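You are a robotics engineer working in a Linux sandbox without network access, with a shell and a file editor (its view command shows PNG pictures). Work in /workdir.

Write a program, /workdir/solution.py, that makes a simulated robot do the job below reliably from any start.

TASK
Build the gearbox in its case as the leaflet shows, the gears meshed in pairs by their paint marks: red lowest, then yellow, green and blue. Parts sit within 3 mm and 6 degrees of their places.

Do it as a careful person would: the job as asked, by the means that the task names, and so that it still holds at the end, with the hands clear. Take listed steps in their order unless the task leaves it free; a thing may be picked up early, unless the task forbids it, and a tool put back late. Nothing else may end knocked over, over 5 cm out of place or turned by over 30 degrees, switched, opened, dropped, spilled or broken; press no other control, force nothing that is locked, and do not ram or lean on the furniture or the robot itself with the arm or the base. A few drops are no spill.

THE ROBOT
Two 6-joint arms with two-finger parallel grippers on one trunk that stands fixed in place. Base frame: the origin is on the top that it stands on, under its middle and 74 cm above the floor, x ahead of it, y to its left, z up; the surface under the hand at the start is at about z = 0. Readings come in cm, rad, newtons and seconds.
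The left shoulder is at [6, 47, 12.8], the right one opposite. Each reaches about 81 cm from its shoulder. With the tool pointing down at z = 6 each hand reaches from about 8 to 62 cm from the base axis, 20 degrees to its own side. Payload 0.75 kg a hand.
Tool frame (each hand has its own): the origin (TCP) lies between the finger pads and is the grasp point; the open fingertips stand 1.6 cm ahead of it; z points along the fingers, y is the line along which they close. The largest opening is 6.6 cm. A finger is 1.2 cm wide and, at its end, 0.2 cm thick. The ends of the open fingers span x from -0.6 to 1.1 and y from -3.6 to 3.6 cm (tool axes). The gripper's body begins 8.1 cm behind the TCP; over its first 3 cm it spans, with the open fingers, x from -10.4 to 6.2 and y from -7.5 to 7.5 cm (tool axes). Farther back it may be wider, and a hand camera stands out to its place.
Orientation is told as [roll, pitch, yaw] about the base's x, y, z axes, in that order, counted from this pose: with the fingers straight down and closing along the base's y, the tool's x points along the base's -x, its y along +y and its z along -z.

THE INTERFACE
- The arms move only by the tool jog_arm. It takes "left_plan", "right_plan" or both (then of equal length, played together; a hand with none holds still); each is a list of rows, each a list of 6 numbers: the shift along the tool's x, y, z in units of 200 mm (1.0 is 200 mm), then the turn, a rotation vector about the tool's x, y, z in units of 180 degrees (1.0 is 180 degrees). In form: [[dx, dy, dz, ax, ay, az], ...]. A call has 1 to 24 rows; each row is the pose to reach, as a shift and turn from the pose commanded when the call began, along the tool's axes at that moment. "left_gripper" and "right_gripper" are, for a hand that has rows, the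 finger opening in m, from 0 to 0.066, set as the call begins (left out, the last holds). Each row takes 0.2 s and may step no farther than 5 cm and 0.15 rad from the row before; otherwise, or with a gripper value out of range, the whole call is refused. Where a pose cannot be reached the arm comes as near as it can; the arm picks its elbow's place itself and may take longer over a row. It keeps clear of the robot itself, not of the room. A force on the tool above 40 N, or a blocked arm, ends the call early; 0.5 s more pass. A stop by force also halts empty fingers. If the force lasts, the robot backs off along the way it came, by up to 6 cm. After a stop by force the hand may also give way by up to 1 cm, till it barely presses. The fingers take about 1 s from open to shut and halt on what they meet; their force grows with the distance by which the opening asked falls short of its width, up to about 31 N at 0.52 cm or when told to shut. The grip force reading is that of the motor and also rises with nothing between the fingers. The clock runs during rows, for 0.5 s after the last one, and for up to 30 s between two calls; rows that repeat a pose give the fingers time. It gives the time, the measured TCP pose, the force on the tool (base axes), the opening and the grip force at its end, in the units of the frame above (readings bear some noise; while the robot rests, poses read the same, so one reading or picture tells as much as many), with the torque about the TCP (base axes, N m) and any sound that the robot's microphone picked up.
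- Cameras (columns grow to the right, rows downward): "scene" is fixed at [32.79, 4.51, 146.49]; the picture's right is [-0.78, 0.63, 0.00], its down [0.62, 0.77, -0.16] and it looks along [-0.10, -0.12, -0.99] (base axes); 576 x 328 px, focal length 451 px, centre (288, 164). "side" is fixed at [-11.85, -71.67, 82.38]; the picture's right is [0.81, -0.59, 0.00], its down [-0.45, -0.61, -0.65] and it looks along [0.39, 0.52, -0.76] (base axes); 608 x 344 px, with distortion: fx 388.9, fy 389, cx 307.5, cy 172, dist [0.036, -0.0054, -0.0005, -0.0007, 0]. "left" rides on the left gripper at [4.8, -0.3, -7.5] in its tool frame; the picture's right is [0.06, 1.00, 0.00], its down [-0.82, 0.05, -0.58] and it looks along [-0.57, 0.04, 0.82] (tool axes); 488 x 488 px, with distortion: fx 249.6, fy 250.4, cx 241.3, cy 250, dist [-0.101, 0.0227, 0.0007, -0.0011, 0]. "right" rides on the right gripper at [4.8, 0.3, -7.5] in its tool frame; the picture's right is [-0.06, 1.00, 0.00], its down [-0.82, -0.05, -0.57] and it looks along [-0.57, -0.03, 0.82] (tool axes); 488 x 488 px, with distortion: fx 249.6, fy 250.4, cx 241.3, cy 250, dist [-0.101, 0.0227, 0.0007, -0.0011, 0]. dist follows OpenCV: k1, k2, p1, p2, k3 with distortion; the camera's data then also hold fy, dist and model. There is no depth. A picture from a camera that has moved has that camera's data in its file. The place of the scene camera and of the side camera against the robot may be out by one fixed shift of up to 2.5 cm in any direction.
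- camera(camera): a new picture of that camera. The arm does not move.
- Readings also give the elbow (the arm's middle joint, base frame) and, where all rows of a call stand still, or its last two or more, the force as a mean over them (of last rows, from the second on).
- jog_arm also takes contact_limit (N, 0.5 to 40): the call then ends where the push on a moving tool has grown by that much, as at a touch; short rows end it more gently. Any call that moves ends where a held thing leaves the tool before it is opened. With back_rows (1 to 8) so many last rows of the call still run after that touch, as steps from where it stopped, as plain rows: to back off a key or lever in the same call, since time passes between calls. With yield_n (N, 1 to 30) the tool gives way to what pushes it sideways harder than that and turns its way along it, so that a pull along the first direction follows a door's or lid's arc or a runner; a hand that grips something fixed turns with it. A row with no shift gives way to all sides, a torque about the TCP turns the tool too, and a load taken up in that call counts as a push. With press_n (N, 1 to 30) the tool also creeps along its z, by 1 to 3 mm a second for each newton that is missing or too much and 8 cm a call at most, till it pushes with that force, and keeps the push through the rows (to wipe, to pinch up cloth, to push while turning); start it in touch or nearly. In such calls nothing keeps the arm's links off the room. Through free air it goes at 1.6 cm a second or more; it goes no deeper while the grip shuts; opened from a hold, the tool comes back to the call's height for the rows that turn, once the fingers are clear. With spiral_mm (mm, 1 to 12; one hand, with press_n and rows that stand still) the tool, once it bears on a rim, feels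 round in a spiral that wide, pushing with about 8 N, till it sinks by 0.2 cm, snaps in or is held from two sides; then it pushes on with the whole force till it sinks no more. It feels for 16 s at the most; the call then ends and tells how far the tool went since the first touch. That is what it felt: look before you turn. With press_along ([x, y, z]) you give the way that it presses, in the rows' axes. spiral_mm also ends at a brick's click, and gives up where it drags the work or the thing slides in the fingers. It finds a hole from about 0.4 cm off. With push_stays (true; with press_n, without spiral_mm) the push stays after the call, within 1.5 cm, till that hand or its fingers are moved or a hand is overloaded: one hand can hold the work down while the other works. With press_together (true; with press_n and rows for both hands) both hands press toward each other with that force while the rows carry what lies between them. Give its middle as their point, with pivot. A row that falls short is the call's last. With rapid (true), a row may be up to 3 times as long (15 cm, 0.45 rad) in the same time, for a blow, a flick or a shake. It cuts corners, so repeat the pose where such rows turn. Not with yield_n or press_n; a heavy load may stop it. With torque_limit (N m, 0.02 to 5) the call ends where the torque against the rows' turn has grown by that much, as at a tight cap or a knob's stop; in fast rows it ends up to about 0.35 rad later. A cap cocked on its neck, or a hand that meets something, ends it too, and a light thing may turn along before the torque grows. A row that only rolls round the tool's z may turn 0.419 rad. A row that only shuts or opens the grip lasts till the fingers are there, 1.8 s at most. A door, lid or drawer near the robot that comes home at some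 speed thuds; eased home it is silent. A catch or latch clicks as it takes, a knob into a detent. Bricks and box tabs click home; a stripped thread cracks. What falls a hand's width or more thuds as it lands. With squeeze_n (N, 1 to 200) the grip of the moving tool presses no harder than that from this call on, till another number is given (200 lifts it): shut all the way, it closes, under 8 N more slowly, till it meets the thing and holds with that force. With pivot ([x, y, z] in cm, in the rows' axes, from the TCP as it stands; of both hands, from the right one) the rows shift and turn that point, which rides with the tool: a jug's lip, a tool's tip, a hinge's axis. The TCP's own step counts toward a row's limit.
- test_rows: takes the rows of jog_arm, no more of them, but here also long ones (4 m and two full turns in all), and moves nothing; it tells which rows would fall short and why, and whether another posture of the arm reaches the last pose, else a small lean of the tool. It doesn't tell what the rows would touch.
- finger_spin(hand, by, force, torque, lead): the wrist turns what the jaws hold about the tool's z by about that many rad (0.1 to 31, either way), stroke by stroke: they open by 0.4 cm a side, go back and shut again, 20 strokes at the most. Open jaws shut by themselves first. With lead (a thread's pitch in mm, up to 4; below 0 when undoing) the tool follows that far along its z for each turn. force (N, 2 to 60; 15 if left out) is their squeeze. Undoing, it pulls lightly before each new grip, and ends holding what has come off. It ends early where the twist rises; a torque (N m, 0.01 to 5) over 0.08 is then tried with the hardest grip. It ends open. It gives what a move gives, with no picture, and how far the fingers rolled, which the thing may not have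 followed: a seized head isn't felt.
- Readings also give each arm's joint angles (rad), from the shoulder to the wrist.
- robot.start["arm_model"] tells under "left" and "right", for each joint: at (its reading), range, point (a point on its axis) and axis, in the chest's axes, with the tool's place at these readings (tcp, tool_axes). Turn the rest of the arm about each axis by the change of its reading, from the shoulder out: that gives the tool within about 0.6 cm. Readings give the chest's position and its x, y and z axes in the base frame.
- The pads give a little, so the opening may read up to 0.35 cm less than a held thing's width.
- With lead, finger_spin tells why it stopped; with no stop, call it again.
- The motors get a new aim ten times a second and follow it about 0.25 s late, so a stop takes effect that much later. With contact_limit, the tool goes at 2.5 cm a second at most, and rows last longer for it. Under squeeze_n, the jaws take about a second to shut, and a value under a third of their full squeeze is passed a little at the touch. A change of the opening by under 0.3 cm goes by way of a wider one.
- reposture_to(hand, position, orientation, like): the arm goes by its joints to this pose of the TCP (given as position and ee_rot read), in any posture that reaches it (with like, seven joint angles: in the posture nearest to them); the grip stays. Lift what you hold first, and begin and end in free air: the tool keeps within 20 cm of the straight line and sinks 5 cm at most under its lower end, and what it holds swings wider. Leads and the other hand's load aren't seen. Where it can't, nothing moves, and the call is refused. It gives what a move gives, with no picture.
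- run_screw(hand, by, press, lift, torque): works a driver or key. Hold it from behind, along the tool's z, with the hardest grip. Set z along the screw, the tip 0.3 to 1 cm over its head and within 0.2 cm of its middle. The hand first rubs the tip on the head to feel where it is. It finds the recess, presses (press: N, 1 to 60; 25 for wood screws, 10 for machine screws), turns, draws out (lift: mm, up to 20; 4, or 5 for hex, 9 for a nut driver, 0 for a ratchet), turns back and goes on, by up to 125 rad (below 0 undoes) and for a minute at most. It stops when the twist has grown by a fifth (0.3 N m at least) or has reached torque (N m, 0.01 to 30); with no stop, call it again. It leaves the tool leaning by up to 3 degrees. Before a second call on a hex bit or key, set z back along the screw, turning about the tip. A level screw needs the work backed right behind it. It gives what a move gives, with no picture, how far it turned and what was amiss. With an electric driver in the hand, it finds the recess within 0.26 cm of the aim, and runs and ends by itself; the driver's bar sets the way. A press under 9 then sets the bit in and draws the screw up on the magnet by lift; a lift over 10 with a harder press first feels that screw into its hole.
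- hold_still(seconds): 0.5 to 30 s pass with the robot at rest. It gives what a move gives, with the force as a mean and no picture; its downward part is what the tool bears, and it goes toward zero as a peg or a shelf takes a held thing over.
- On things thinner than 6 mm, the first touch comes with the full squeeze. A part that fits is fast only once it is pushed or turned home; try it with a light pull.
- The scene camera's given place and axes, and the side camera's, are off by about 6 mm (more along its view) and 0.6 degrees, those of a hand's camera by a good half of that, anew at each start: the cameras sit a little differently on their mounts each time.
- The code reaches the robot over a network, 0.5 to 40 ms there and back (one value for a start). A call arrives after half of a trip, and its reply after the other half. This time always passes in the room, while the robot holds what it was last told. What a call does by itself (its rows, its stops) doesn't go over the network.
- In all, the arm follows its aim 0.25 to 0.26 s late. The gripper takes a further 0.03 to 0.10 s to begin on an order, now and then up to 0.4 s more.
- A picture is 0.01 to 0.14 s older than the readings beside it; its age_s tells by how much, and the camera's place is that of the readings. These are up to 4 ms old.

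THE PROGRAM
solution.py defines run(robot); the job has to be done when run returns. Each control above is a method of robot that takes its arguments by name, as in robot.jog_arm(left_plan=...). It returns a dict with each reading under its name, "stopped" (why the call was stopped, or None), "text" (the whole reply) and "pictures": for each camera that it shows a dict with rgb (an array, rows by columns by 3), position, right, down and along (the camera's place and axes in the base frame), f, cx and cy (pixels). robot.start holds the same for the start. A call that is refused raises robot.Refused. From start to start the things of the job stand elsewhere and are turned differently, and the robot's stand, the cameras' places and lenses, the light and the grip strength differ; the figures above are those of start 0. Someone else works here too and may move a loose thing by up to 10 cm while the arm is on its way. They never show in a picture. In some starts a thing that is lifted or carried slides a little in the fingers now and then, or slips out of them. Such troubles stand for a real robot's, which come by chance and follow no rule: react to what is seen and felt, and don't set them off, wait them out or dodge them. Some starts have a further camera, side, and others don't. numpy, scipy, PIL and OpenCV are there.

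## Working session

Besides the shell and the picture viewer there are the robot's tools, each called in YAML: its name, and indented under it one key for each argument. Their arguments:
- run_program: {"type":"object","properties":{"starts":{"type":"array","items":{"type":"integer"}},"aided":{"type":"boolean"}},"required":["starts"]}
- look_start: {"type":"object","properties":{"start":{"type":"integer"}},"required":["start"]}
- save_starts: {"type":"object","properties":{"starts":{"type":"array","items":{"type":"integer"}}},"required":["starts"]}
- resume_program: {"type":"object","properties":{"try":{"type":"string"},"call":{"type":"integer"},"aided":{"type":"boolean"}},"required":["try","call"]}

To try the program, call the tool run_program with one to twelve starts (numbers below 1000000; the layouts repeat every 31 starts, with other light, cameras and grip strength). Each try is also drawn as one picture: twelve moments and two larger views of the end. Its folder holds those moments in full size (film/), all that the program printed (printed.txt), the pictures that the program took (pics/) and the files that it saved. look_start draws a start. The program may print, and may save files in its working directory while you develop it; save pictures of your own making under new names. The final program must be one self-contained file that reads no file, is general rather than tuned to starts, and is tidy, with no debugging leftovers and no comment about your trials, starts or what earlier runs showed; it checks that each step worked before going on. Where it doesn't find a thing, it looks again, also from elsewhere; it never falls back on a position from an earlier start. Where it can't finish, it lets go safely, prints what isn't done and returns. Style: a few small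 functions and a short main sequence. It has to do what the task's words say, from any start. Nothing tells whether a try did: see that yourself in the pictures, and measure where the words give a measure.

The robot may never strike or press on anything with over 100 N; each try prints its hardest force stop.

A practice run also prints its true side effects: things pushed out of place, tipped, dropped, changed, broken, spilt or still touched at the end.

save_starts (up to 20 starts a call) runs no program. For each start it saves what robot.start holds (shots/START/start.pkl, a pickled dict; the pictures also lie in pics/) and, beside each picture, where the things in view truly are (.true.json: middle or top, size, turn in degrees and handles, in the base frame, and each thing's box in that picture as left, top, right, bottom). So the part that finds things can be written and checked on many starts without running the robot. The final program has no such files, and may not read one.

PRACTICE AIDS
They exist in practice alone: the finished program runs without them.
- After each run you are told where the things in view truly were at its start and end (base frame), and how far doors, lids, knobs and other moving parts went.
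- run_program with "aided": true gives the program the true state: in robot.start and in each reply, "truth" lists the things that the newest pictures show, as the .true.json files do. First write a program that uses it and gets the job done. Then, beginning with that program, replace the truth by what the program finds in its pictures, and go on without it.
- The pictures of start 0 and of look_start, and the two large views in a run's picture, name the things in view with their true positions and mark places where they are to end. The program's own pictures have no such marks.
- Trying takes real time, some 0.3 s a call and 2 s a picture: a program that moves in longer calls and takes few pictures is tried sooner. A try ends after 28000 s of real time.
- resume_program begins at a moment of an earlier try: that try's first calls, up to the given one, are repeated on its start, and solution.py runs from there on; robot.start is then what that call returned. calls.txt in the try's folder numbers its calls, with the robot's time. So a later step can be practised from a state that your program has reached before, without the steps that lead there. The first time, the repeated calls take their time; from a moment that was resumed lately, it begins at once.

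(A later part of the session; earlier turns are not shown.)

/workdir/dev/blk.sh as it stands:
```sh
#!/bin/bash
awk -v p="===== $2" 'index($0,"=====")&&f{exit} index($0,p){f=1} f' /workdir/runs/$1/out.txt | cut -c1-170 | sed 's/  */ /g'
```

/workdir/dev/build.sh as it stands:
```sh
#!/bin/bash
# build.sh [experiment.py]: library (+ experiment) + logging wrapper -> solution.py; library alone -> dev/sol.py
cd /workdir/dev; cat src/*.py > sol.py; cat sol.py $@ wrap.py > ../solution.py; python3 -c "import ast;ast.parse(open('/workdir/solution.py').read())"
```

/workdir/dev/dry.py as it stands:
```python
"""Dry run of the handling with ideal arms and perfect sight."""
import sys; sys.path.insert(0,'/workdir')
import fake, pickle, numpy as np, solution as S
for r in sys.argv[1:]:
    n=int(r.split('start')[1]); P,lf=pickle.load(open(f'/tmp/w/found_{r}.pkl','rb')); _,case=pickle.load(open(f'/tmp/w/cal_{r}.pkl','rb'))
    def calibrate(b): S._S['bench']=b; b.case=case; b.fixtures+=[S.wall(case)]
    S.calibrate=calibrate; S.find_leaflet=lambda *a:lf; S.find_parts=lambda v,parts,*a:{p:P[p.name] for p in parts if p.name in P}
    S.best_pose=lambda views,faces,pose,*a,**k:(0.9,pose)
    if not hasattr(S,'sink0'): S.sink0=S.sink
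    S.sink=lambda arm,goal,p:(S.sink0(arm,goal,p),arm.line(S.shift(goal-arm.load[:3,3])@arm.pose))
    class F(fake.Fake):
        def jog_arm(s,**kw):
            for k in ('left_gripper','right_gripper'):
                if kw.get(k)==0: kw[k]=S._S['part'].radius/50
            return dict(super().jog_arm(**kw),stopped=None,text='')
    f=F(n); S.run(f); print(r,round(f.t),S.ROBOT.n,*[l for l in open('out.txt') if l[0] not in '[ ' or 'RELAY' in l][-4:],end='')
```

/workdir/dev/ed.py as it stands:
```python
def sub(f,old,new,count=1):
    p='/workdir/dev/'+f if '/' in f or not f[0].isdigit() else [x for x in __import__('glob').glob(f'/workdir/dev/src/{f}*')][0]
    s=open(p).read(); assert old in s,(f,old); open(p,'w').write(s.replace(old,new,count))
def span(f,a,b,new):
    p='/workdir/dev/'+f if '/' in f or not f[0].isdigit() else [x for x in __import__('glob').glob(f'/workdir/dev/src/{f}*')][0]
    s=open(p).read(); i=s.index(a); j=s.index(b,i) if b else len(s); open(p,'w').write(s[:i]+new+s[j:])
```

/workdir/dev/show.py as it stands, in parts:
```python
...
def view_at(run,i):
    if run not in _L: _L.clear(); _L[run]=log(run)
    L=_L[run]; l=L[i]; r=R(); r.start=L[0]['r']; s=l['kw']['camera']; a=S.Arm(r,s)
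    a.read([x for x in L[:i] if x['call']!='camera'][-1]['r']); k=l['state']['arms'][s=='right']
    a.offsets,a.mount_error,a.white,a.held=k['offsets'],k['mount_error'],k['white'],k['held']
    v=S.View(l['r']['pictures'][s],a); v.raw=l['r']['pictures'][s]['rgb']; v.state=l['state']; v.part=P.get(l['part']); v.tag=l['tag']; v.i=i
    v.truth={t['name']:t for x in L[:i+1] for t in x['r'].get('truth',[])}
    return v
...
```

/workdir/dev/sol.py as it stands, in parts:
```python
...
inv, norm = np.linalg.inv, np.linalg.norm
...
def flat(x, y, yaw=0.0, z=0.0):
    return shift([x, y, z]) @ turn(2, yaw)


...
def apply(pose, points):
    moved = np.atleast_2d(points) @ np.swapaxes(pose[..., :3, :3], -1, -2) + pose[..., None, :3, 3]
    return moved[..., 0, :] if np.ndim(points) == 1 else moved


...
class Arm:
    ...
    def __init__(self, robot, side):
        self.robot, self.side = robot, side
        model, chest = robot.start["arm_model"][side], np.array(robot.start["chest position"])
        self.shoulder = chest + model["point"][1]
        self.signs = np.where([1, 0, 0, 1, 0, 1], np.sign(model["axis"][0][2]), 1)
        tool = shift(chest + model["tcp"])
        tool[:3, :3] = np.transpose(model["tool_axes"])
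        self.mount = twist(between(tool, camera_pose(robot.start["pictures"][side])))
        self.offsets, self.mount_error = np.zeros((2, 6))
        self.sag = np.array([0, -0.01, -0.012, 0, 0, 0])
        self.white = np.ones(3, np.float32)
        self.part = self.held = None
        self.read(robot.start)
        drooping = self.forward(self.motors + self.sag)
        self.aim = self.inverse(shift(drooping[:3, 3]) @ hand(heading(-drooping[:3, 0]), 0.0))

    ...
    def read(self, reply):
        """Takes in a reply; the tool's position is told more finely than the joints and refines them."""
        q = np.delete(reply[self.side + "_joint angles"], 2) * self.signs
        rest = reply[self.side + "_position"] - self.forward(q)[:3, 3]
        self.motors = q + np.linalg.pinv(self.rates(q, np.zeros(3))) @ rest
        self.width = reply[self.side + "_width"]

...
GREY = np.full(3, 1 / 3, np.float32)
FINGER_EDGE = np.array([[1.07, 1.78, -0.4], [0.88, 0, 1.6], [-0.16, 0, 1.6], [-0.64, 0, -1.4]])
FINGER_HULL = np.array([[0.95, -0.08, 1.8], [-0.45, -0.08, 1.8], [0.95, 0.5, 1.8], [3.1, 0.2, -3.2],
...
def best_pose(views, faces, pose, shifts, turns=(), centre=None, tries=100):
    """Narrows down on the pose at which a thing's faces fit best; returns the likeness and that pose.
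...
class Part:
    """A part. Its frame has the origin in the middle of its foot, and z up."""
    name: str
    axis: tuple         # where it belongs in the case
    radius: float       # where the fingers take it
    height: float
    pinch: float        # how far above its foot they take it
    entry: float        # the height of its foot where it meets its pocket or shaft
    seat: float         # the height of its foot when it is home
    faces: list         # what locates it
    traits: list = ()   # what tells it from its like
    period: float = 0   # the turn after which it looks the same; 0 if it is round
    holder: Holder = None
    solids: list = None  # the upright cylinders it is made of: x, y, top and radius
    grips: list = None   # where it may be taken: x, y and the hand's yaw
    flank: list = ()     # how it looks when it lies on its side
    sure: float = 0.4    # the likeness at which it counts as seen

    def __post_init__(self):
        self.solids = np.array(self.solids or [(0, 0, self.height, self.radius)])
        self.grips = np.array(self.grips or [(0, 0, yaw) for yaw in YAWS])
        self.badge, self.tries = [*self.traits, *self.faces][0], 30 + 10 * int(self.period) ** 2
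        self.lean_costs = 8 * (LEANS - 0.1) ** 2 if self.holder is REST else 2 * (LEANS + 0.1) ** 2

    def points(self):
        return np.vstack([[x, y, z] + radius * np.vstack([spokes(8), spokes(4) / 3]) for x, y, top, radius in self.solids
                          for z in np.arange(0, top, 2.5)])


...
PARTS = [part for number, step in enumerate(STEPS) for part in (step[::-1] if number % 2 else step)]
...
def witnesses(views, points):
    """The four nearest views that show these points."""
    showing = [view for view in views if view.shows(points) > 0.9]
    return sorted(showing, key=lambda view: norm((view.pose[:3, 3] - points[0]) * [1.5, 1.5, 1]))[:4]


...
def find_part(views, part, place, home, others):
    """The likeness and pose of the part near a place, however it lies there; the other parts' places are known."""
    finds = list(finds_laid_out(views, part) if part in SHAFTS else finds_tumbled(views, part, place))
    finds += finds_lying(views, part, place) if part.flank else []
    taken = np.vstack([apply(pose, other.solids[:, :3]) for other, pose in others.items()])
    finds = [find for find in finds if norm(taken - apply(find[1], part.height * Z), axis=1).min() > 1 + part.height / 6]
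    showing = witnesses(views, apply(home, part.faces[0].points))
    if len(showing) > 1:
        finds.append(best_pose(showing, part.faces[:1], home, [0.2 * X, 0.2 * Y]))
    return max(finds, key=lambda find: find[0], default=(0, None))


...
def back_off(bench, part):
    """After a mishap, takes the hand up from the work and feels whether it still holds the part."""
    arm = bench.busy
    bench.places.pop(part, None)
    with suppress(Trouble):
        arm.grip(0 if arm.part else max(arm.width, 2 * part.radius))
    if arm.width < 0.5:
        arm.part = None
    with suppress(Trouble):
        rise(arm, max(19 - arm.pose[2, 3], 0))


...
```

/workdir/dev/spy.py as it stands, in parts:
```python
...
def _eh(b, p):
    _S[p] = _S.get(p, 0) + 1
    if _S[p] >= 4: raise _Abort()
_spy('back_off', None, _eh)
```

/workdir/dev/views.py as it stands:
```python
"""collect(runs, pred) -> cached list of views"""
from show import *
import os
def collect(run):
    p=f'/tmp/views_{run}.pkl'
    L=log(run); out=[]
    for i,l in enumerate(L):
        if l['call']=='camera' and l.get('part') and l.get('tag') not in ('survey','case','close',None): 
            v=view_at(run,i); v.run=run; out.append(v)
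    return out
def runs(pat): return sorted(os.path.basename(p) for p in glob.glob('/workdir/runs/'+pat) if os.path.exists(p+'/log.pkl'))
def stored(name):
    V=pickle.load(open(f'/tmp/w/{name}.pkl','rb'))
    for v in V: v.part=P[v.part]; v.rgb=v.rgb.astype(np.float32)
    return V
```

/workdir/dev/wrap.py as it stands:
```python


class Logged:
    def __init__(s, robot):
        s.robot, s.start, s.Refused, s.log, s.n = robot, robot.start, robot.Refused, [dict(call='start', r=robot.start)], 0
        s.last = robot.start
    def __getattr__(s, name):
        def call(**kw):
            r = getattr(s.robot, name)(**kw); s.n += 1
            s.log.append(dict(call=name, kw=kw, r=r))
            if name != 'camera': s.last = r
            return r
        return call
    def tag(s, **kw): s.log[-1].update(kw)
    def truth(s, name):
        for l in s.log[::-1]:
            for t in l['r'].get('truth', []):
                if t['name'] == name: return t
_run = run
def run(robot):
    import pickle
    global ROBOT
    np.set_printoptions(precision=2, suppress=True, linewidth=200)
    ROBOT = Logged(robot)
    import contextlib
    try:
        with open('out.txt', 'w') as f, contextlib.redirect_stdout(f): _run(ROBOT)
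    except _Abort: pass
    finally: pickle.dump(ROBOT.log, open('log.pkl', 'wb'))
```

```bash
cd /workdir/dev; python3 - <<'E'
from ed import *
sub('30','[[1.07, 1.78, -0.4], [0.88, 0, 1.6]','[[1.04, 1.78, -0.4], [0.9, 0, 1.6]')
E
./build.sh spy.py; cat > x46.py <<'E'
"""home hypothesis in seek views over the case: true (top part) and false (next parts)"""
from views import *
import sol
from sol import *
from multiprocessing import Pool
def one(run):
    txt=open(f'/workdir/runs/{run}/out.txt').read()
    if ' find ' not in txt: return []
    L=log(run); G=[]; out=[]
    idx=[i for i,l in enumerate(L) if l['call']=='camera' and l.get('tag')=='close']
    ends=[int(x.split()[0][1:]) for x in txt.splitlines() if ' find ' in x]; a=0
    for e in ends:
        vs=[view_at(run,i) for i in idx if a<i<=e]; a=e
        if not vs: continue
        case=vs[0].state['case']; n=len(vs[0].state['built']); r=[]
        for j,p in enumerate(PARTS):
            if not n-2<=j<=n: continue
            if j<n and any(q.axis==p.axis for q in PARTS[j+1:n]): continue
            home=case@flat(*p.axis,z=p.seat); sh=witnesses(vs,apply(home,p.faces[0].points))
            if len(sh)<2 or np.mean([norm((v.pose-home)[:2,3]) for v in sh])>14: continue
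            k1=best_pose(sh,p.faces[:1],home,[.2*X,.2*Y])[0]; k2=best_pose(sh,[*p.faces,*p.traits],home,[.2*X,.2*Y],[min(p.period/2,.2)*Z])[0]
            r.append('%s %s %.2f %.2f'%(''.join(w[0] for w in p.name.split()),'T' if j<n else 'F',k1,k2))
        if r: out.append(f'{run} {e} '+' | '.join(r))
    return out
for o in Pool(2).imap(one,runs('03[0-6]_*')):
    for x in o: print(x,flush=True)
E
OMP_NUM_THREADS=1 timeout 570 python3 x46.py
```

```text
030_start56 488 ymig T 0.62 0.54 | gmig F 0.00 0.01
030_start56 506 ymog T 0.51 0.41 | ymig T 0.60 0.55 | gmig F 0.00 0.00
030_start56 658 ymog T 0.35 0.29 | ymig T 0.62 0.57 | gmig F 0.01 0.01
030_start56 750 gmig T 0.67 0.49 | gmog F 0.00 0.02
030_start56 768 gmig T 0.62 0.45 | gmog F 0.00 0.03
030_start56 901 gmog F 0.00 0.01
030_start56 938 gmig T 0.62 0.45 | gmog F 0.00 0.03
030_start56 1071 gmog F 0.00 0.01
030_start58 166 lbb F 0.00 0.00
030_start58 436 os T 0.70 0.66 | is F 0.25 0.16
030_start58 570 is F 0.27 0.22
030_start58 606 os T 0.72 0.68 | is F 0.21 0.13
030_start58 684 os T 0.76 0.68 | is F 0.45 0.33
030_start58 702 os T 0.81 0.75
030_start60 179 sbb T 0.94 0.94 | lbb F 0.01 0.01
030_start86 810 ssw T 0.54 0.55 | lsw T 0.61 0.61 | sd F 0.04 0.05
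031_start56 23 ymog T 0.50 0.45 | ymig T 0.49 0.47 | gmig F 0.00 0.02
031_start56 46 ymog T 0.42 0.40 | ymig T 0.50 0.49 | gmig F 0.00 0.02
031_start56 244 ymog T 0.42 0.40 | ymig T 0.51 0.49 | gmig F 0.01 0.02
031_start56 371 ymog T 0.58 0.47 | ymig T 0.57 0.52 | gmig F 0.00 0.03multiprocessing.pool.RemoteTraceback: 
"""
Traceback (most recent call last):
  File "/workdir/dev/x46.py", line 13, in one
    vs=[view_at(run,i) for i in idx if a<i<=e]; a=e
        ~~~~~~~^^^^^^^
  File "/workdir/dev/show.py", line 8, in view_at
    L=_L[run]; l=L[i]; r=R(); r.start=L[0]['r']; s=l['kw']['camera']; a=S.Arm(r,s)
                                                                        ~~~~~^^^^^
  File "/workdir/dev/sol.py", line 143, in __init__
    self.mount = twist(between(tool, camera_pose(robot.start["pictures"][side])))
                                                 ~~~~~~~~~~~~~~~~~~~~~~~^^^^^^
KeyError: 'left'
"""

The above exception was the direct cause of the following exception:

Traceback (most recent call last):
  File "/workdir/dev/x46.py", line 25, in <module>
    for o in Pool(2).imap(one,runs('03[0-6]_*')):
             ~~~~~~~~~~~~^^^^^^^^^^^^^^^^^^^^^^^
KeyError: 'left'
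```

```bash
cd /workdir/dev; python3 - <<'E'
from ed import *
sub('80','''    bench.places.pop(part, None)
''','''    part.may_be_home = norm((bench.places.pop(part, arm.load) - bench.home(part))[:2, 3]) < 1
''')
sub('50','''    sure: float = 0.4    # the likeness at which it counts as seen
''','''    sure: float = 0.4    # the likeness at which it counts as seen
    may_be_home: bool = False  # whether it was right over its place when it was lost
''')
sub('50','''    if len(showing) > 1:
        finds.append(''','''    if part.may_be_home and len(showing) > 1:
        finds.append(''')
sub('20','self.part = self.held = None','self.part, self.held = None, np.eye(4)')
sub('spy.py','>= 4: raise','>= 6: raise')
E
./build.sh spy.py; grep -h "^The" ../runs/03[3-6]_*/out.txt | grep -v built | sed 's/^The [a-z ]*: //; s/(stopped in row [0-9]* ([a-z]* hand)//; s/left arm/arm/; s/right arm/arm/' | cut -c1-70 | sort | uniq -c | sort -rn; grep "left the tool\|not in the fingers" ../runs/03[3-6]_*/out.txt | cut -c9-60 | sed 's/\/out.txt:The//; s/:.*//' | tr '\n' ';'; cd /tmp/w; PYTHONPATH=$PYTHONPATH:/workdir/dev timeout 500 python3 /workdir/dev/dry.py 013_start8 2>&1 | tail -5
```

```text
     16 it is no longer where it was.
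     14 the arm was stopped : the held thing left the tool; the commanded pose
      8 it does not go home.
      7 it is not in the fingers as it should be.
      4 the right hand does not reach.
      4 it cannot be put there as it is held.
      3 the fingers did not close on its middle.
      2 no hand can take it to its place.
      2 it is not to be seen in its place.
      1 the left hand does not reach.
      1 the fingers shut on nothing.
      1 the arm was stopped (out of reach).
033_start51 bearing plate;033_start58 input shaft;033_start60 large ball bearing;033_start60 large ball bearing;033_start80 yellow marked input gear;033_start80 green marked output gear;033_start86 large ball bearing;034_start127 green marked input gear;034_start131 large ball bearing;034_start131 yellow marked input gear;035_start160 red marked input gear;035_start163 large ball bearing;035_start163 yellow marked output gear;035_start172 input shaft;035_start174 yellow marked output gear;035_start182 red marked input gear;035_start182 red marked output gear;036_start190 bearing plate;036_start202 red marked input gear;036_start203 small ball bearing;036_start203 small ball bearing;013_start8 920 634 [575 831s] plan right lean -0.1 roll 1.3 cost 0.3 RELAY
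 The gearbox is built.
```

```bash
cd /workdir/dev; grep "left the tool\|not in the fingers" ../runs/0[12]*_*/out.txt ../runs/03[012]_*/out.txt 2>/dev/null| cut -c9-70 | sed 's/\/out.txt:The//; s/:.*//' | tr '\n' ';'; echo; ls ../runs | sed 's/_start/ /' | awk '{a[$1]=a[$1]" "$2} END{for(k in a) print k,a[k]}' | sort | tail -26; ./blk.sh 033_start58 "input shaft" | cut -c1-180 | head -30
```

```text
014_start34 small ball bearing;014_start38 output shaft;014_start38 output shaft;014_start38 output shaft;014_start38 output shaft;014_start45 output shaft;014_start45 output shaft;014_start50 small ball bearing;014_start61 small ball bearing;015_start31 large ball bearing;015_start34 small ball bearing;015_start34 small ball bearing;015_start38 output shaft;015_start38 output shaft;015_start39 large ball bearing;015_start45 output shaft;015_start45 output shaft;017_start32 output shaft;018_start34 red marked input gear;018_start38 red marked input gear;018_start38 red marked input gear;018_start39 red marked input gear;018_start39 red marked input gear;018_start39 red marked input gear;018_start39/out.txt;018_start45 red marked input gear;018_start45 red marked input gear;018_start47 red marked input gear;018_start50 red marked input gear;018_start50 red marked input gear;018_start50 red marked input gear;018_start61 red marked input gear;018_start61 red marked input gear;018_start61 red marked input gear;019_start31 red marked output gear;019_start33 output shaft;019_start33 output shaft;019_start33 output shaft;019_start34 yellow marked input gear;019_start34 blue marked output gear;019_start35 large ball bearing;019_start35 input shaft;019_start37 input shaft;019_start45 small ball bearing;019_start61 red marked input gear;021_start33 large ball bearing;021_start33 red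 marked output gear;021_start33 blue marked output gear;021_start34 yellow marked output gear;021_start35 blue marked output gear;021_start37 small ball bearing;021_start47 small ball bearing;021_start55 selector drum;021_start61 small ball bearing;022_start34 yellow marked input gear;022_start34 yellow marked input gear;022_start34 large shaft washer;022_start35 green marked output gear;022_start35 blue marked input gear;022_start35 small shaft washer;022_start35 small shaft washer;022_start40 small shaft washer;022_start40 small shaft washer;022_start42 large shaft washer;022_start43 blue marked input gear;022_start47 output shaft;022_start61 green marked output gear;026_start37/out.txt;026_start37/out.txt;026_start37/out.txt;027_start34 small ball bearing;027_start34 yellow marked output gear;027_start34 yellow marked output gear;027_start44 bearing plate;027_start51 red marked input gear;027_start51 selector drum;030_start56 red marked input gear;030_start56 green marked input gear;030_start56 green marked input gear;030_start58 large ball bearing;030_start59 large ball bearing;030_start59 large ball bearing;030_start59 large ball bearing;030_start60 large ball bearing;032_start56 green marked input gear;032_start56 green marked input gear;
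011  21
012  21
013  0 12 14 16 2 20 23 26 29 30 5 8
014  31 32 34 38 39 45 47 50 52 57 59 61
015  31 32 34 38 39 45
016  31 32 39
017  32 38 39 45 47 50
018  32 34 38 39 45 47 50 61
019  31 32 33 34 35 37 38 39 45 47 50 61
020  33 34 35 39
021  31 33 34 35 36 37 39 45 47 55 57 61
022  33 34 35 36 37 40 41 42 43 47 55 61
023  37
024  37
025  37
026  37
027  34 36 42 44 46 48 49 51 52 53 54 55
028  53
029  53
030  47 51 53 54 55 56 58 59 60 65 67 86
031  56
032  56
033  51 58 59 60 62 66 70 76 80 86 88 90
034  125 126 127 130 131 133 134 136 143 149 151 154
035  155 158 160 163 168 169 172 174 175 178 182 183
036  190 197 201 202 203 204 205 207 208 210 212 215
[203 319s] ===== input shaft T[41.9, 7.8, 7.0] tilt 0 z[0.4, 13.6]
[203 319s] plan right lean -0.6 roll 1.6 cost 0.9 home
 see hover 0.6 [ 0.62 -0.43 0. ] 
[208 326s] settle 1 [-0.13 0.12 0.27] T[41.9, 7.8, 7.0] tilt 0 z[0.4, 13.6]
 see hover 0.73 [0.02 0.03 0. ] 
[211 329s] settle 1 [-0.04 -0.06 0.07] T[41.9, 7.8, 7.0] tilt 0 z[0.4, 13.6]
 see hover 0.83 [1. 0.07 0. ] 
[214 332s] settle 1 [-0.03 0.02 0.02] T[41.9, 7.8, 7.0] tilt 0 z[0.4, 13.6]
 see hover 0.78 [-0.17 -0.07 0. ] 
[216 333s] closed 1.1 T[41.9, 7.8, 7.0] tilt 0 z[0.4, 13.6]
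 see hover 0.8 [ 0. -0. 0.07] 
 see fit 0.91 [-0. 0.02 -0.02] 
 see plumb 0.73 [ 0. -0.08 -0. ] [-0. 0.1 0. ]
[225 345s] settle 2 [ 0.01 -0.03 -0.13] T[31.0, -12.6, 12.8] tilt 6 z[6.2, 19.5]
[247 391s] sink [4.15 3.78 3.47 3.38 3.34 2.69 2.45 2.41 2.26 2.12 1.96 1.95 1.78 1.74 1.59 1.54 1.25 1.24 1.11 1.01 0.89] T[30.7, -12.5, 10.3] tilt 14 z[3.7, 17.0]
The input shaft: it is not in the fingers as it should be.
[249 393s] closed 0.91 T[30.7, -12.6, 13.9] tilt 13 z[7.2, 20.5]
[253 400s] settle 1 [-0.02 0.08 0.23] T[15.2, -14.2, 8.8] tilt 12 z[2.2, 15.5]
[261 416s] sink [2.03 1.62 1.28 0.82 0.59 0.08 0.07] T[15.3, -14.2, 6.6] tilt 12 z[-0.1, 13.3]
[263 419s] plan right lean -0.0 roll -0.3 cost 0.1 home
 see hover 0.5 [0.64 0.41 0. ] 
The input shaft: it is no longer where it was.
[290 454s] find is at [ 17.13 -14.07 0. ] 7 0.33 [37.85 4.21 0.4 ] [0. 0. 1.] T[9.5, -12.8, 0.8] tilt 90 z[-0.3, 1.8]
[313 485s] find is at [ 33.15 -15.16 4. ] 7 0.55 [ 44.02 -27.19 0.4 ] [0. 0. 1.] T[9.5, -12.8, 0.8] tilt 90 z[-0.3, 1.8]
[336 525s] find is at [ 44.02 -27.19 6.65] 7 0.52 [ 43.78 -27.74 0.4 ] [0. 0. 1.] T[9.5, -12.8, 0.8] tilt 90 z[-0.3, 1.8]
[419 650s] find is at [ 8.75 -12.5 2. ] 7 0.28 [24.6 8.43 0.4 ] [0. 0. 1.] T[9.5, -12.8, 0.8] tilt 90 z[-0.3, 1.8]
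[440 672s] find is at [ 43.25 -18.5 2. ] 7 0.48 [ 43.91 -27.47 0.4 ] [0. 0. 1.] T[9.5, -12.8, 0.8] tilt 90 z[-0.3, 1.8]
[463 713s] find is at [ 43.91 -27.47 6.65] 7 0.53 [ 43.8 -27.37 0.4 ] [0. 0. 1.] T[9.5, -12.8, 0.8] tilt 90 z[-0.3, 1.8]
[484 736s] find is at [ 33.5 -26.75 2. ] 7 0.53 [ 43.69 -28.04 0.4 ] [0. 0. 1.] T[9.5, -12.8, 0.8] tilt 90 z[-0.3, 1.8]
[507 775s] find is at [ 43.69 -28.04 6.65] 7 0.57 [ 43.71 -27.43 0.4 ] [0. 0. 1.] T[9.5, -12.8, 0.8] tilt 90 z[-0.3, 1.8]
```

```bash
rm -rf /tmp/src_037; cp -r /workdir/dev/src /tmp/src_037; du -sh /workdir/runs
```

```text
26G	/workdir/runs
```

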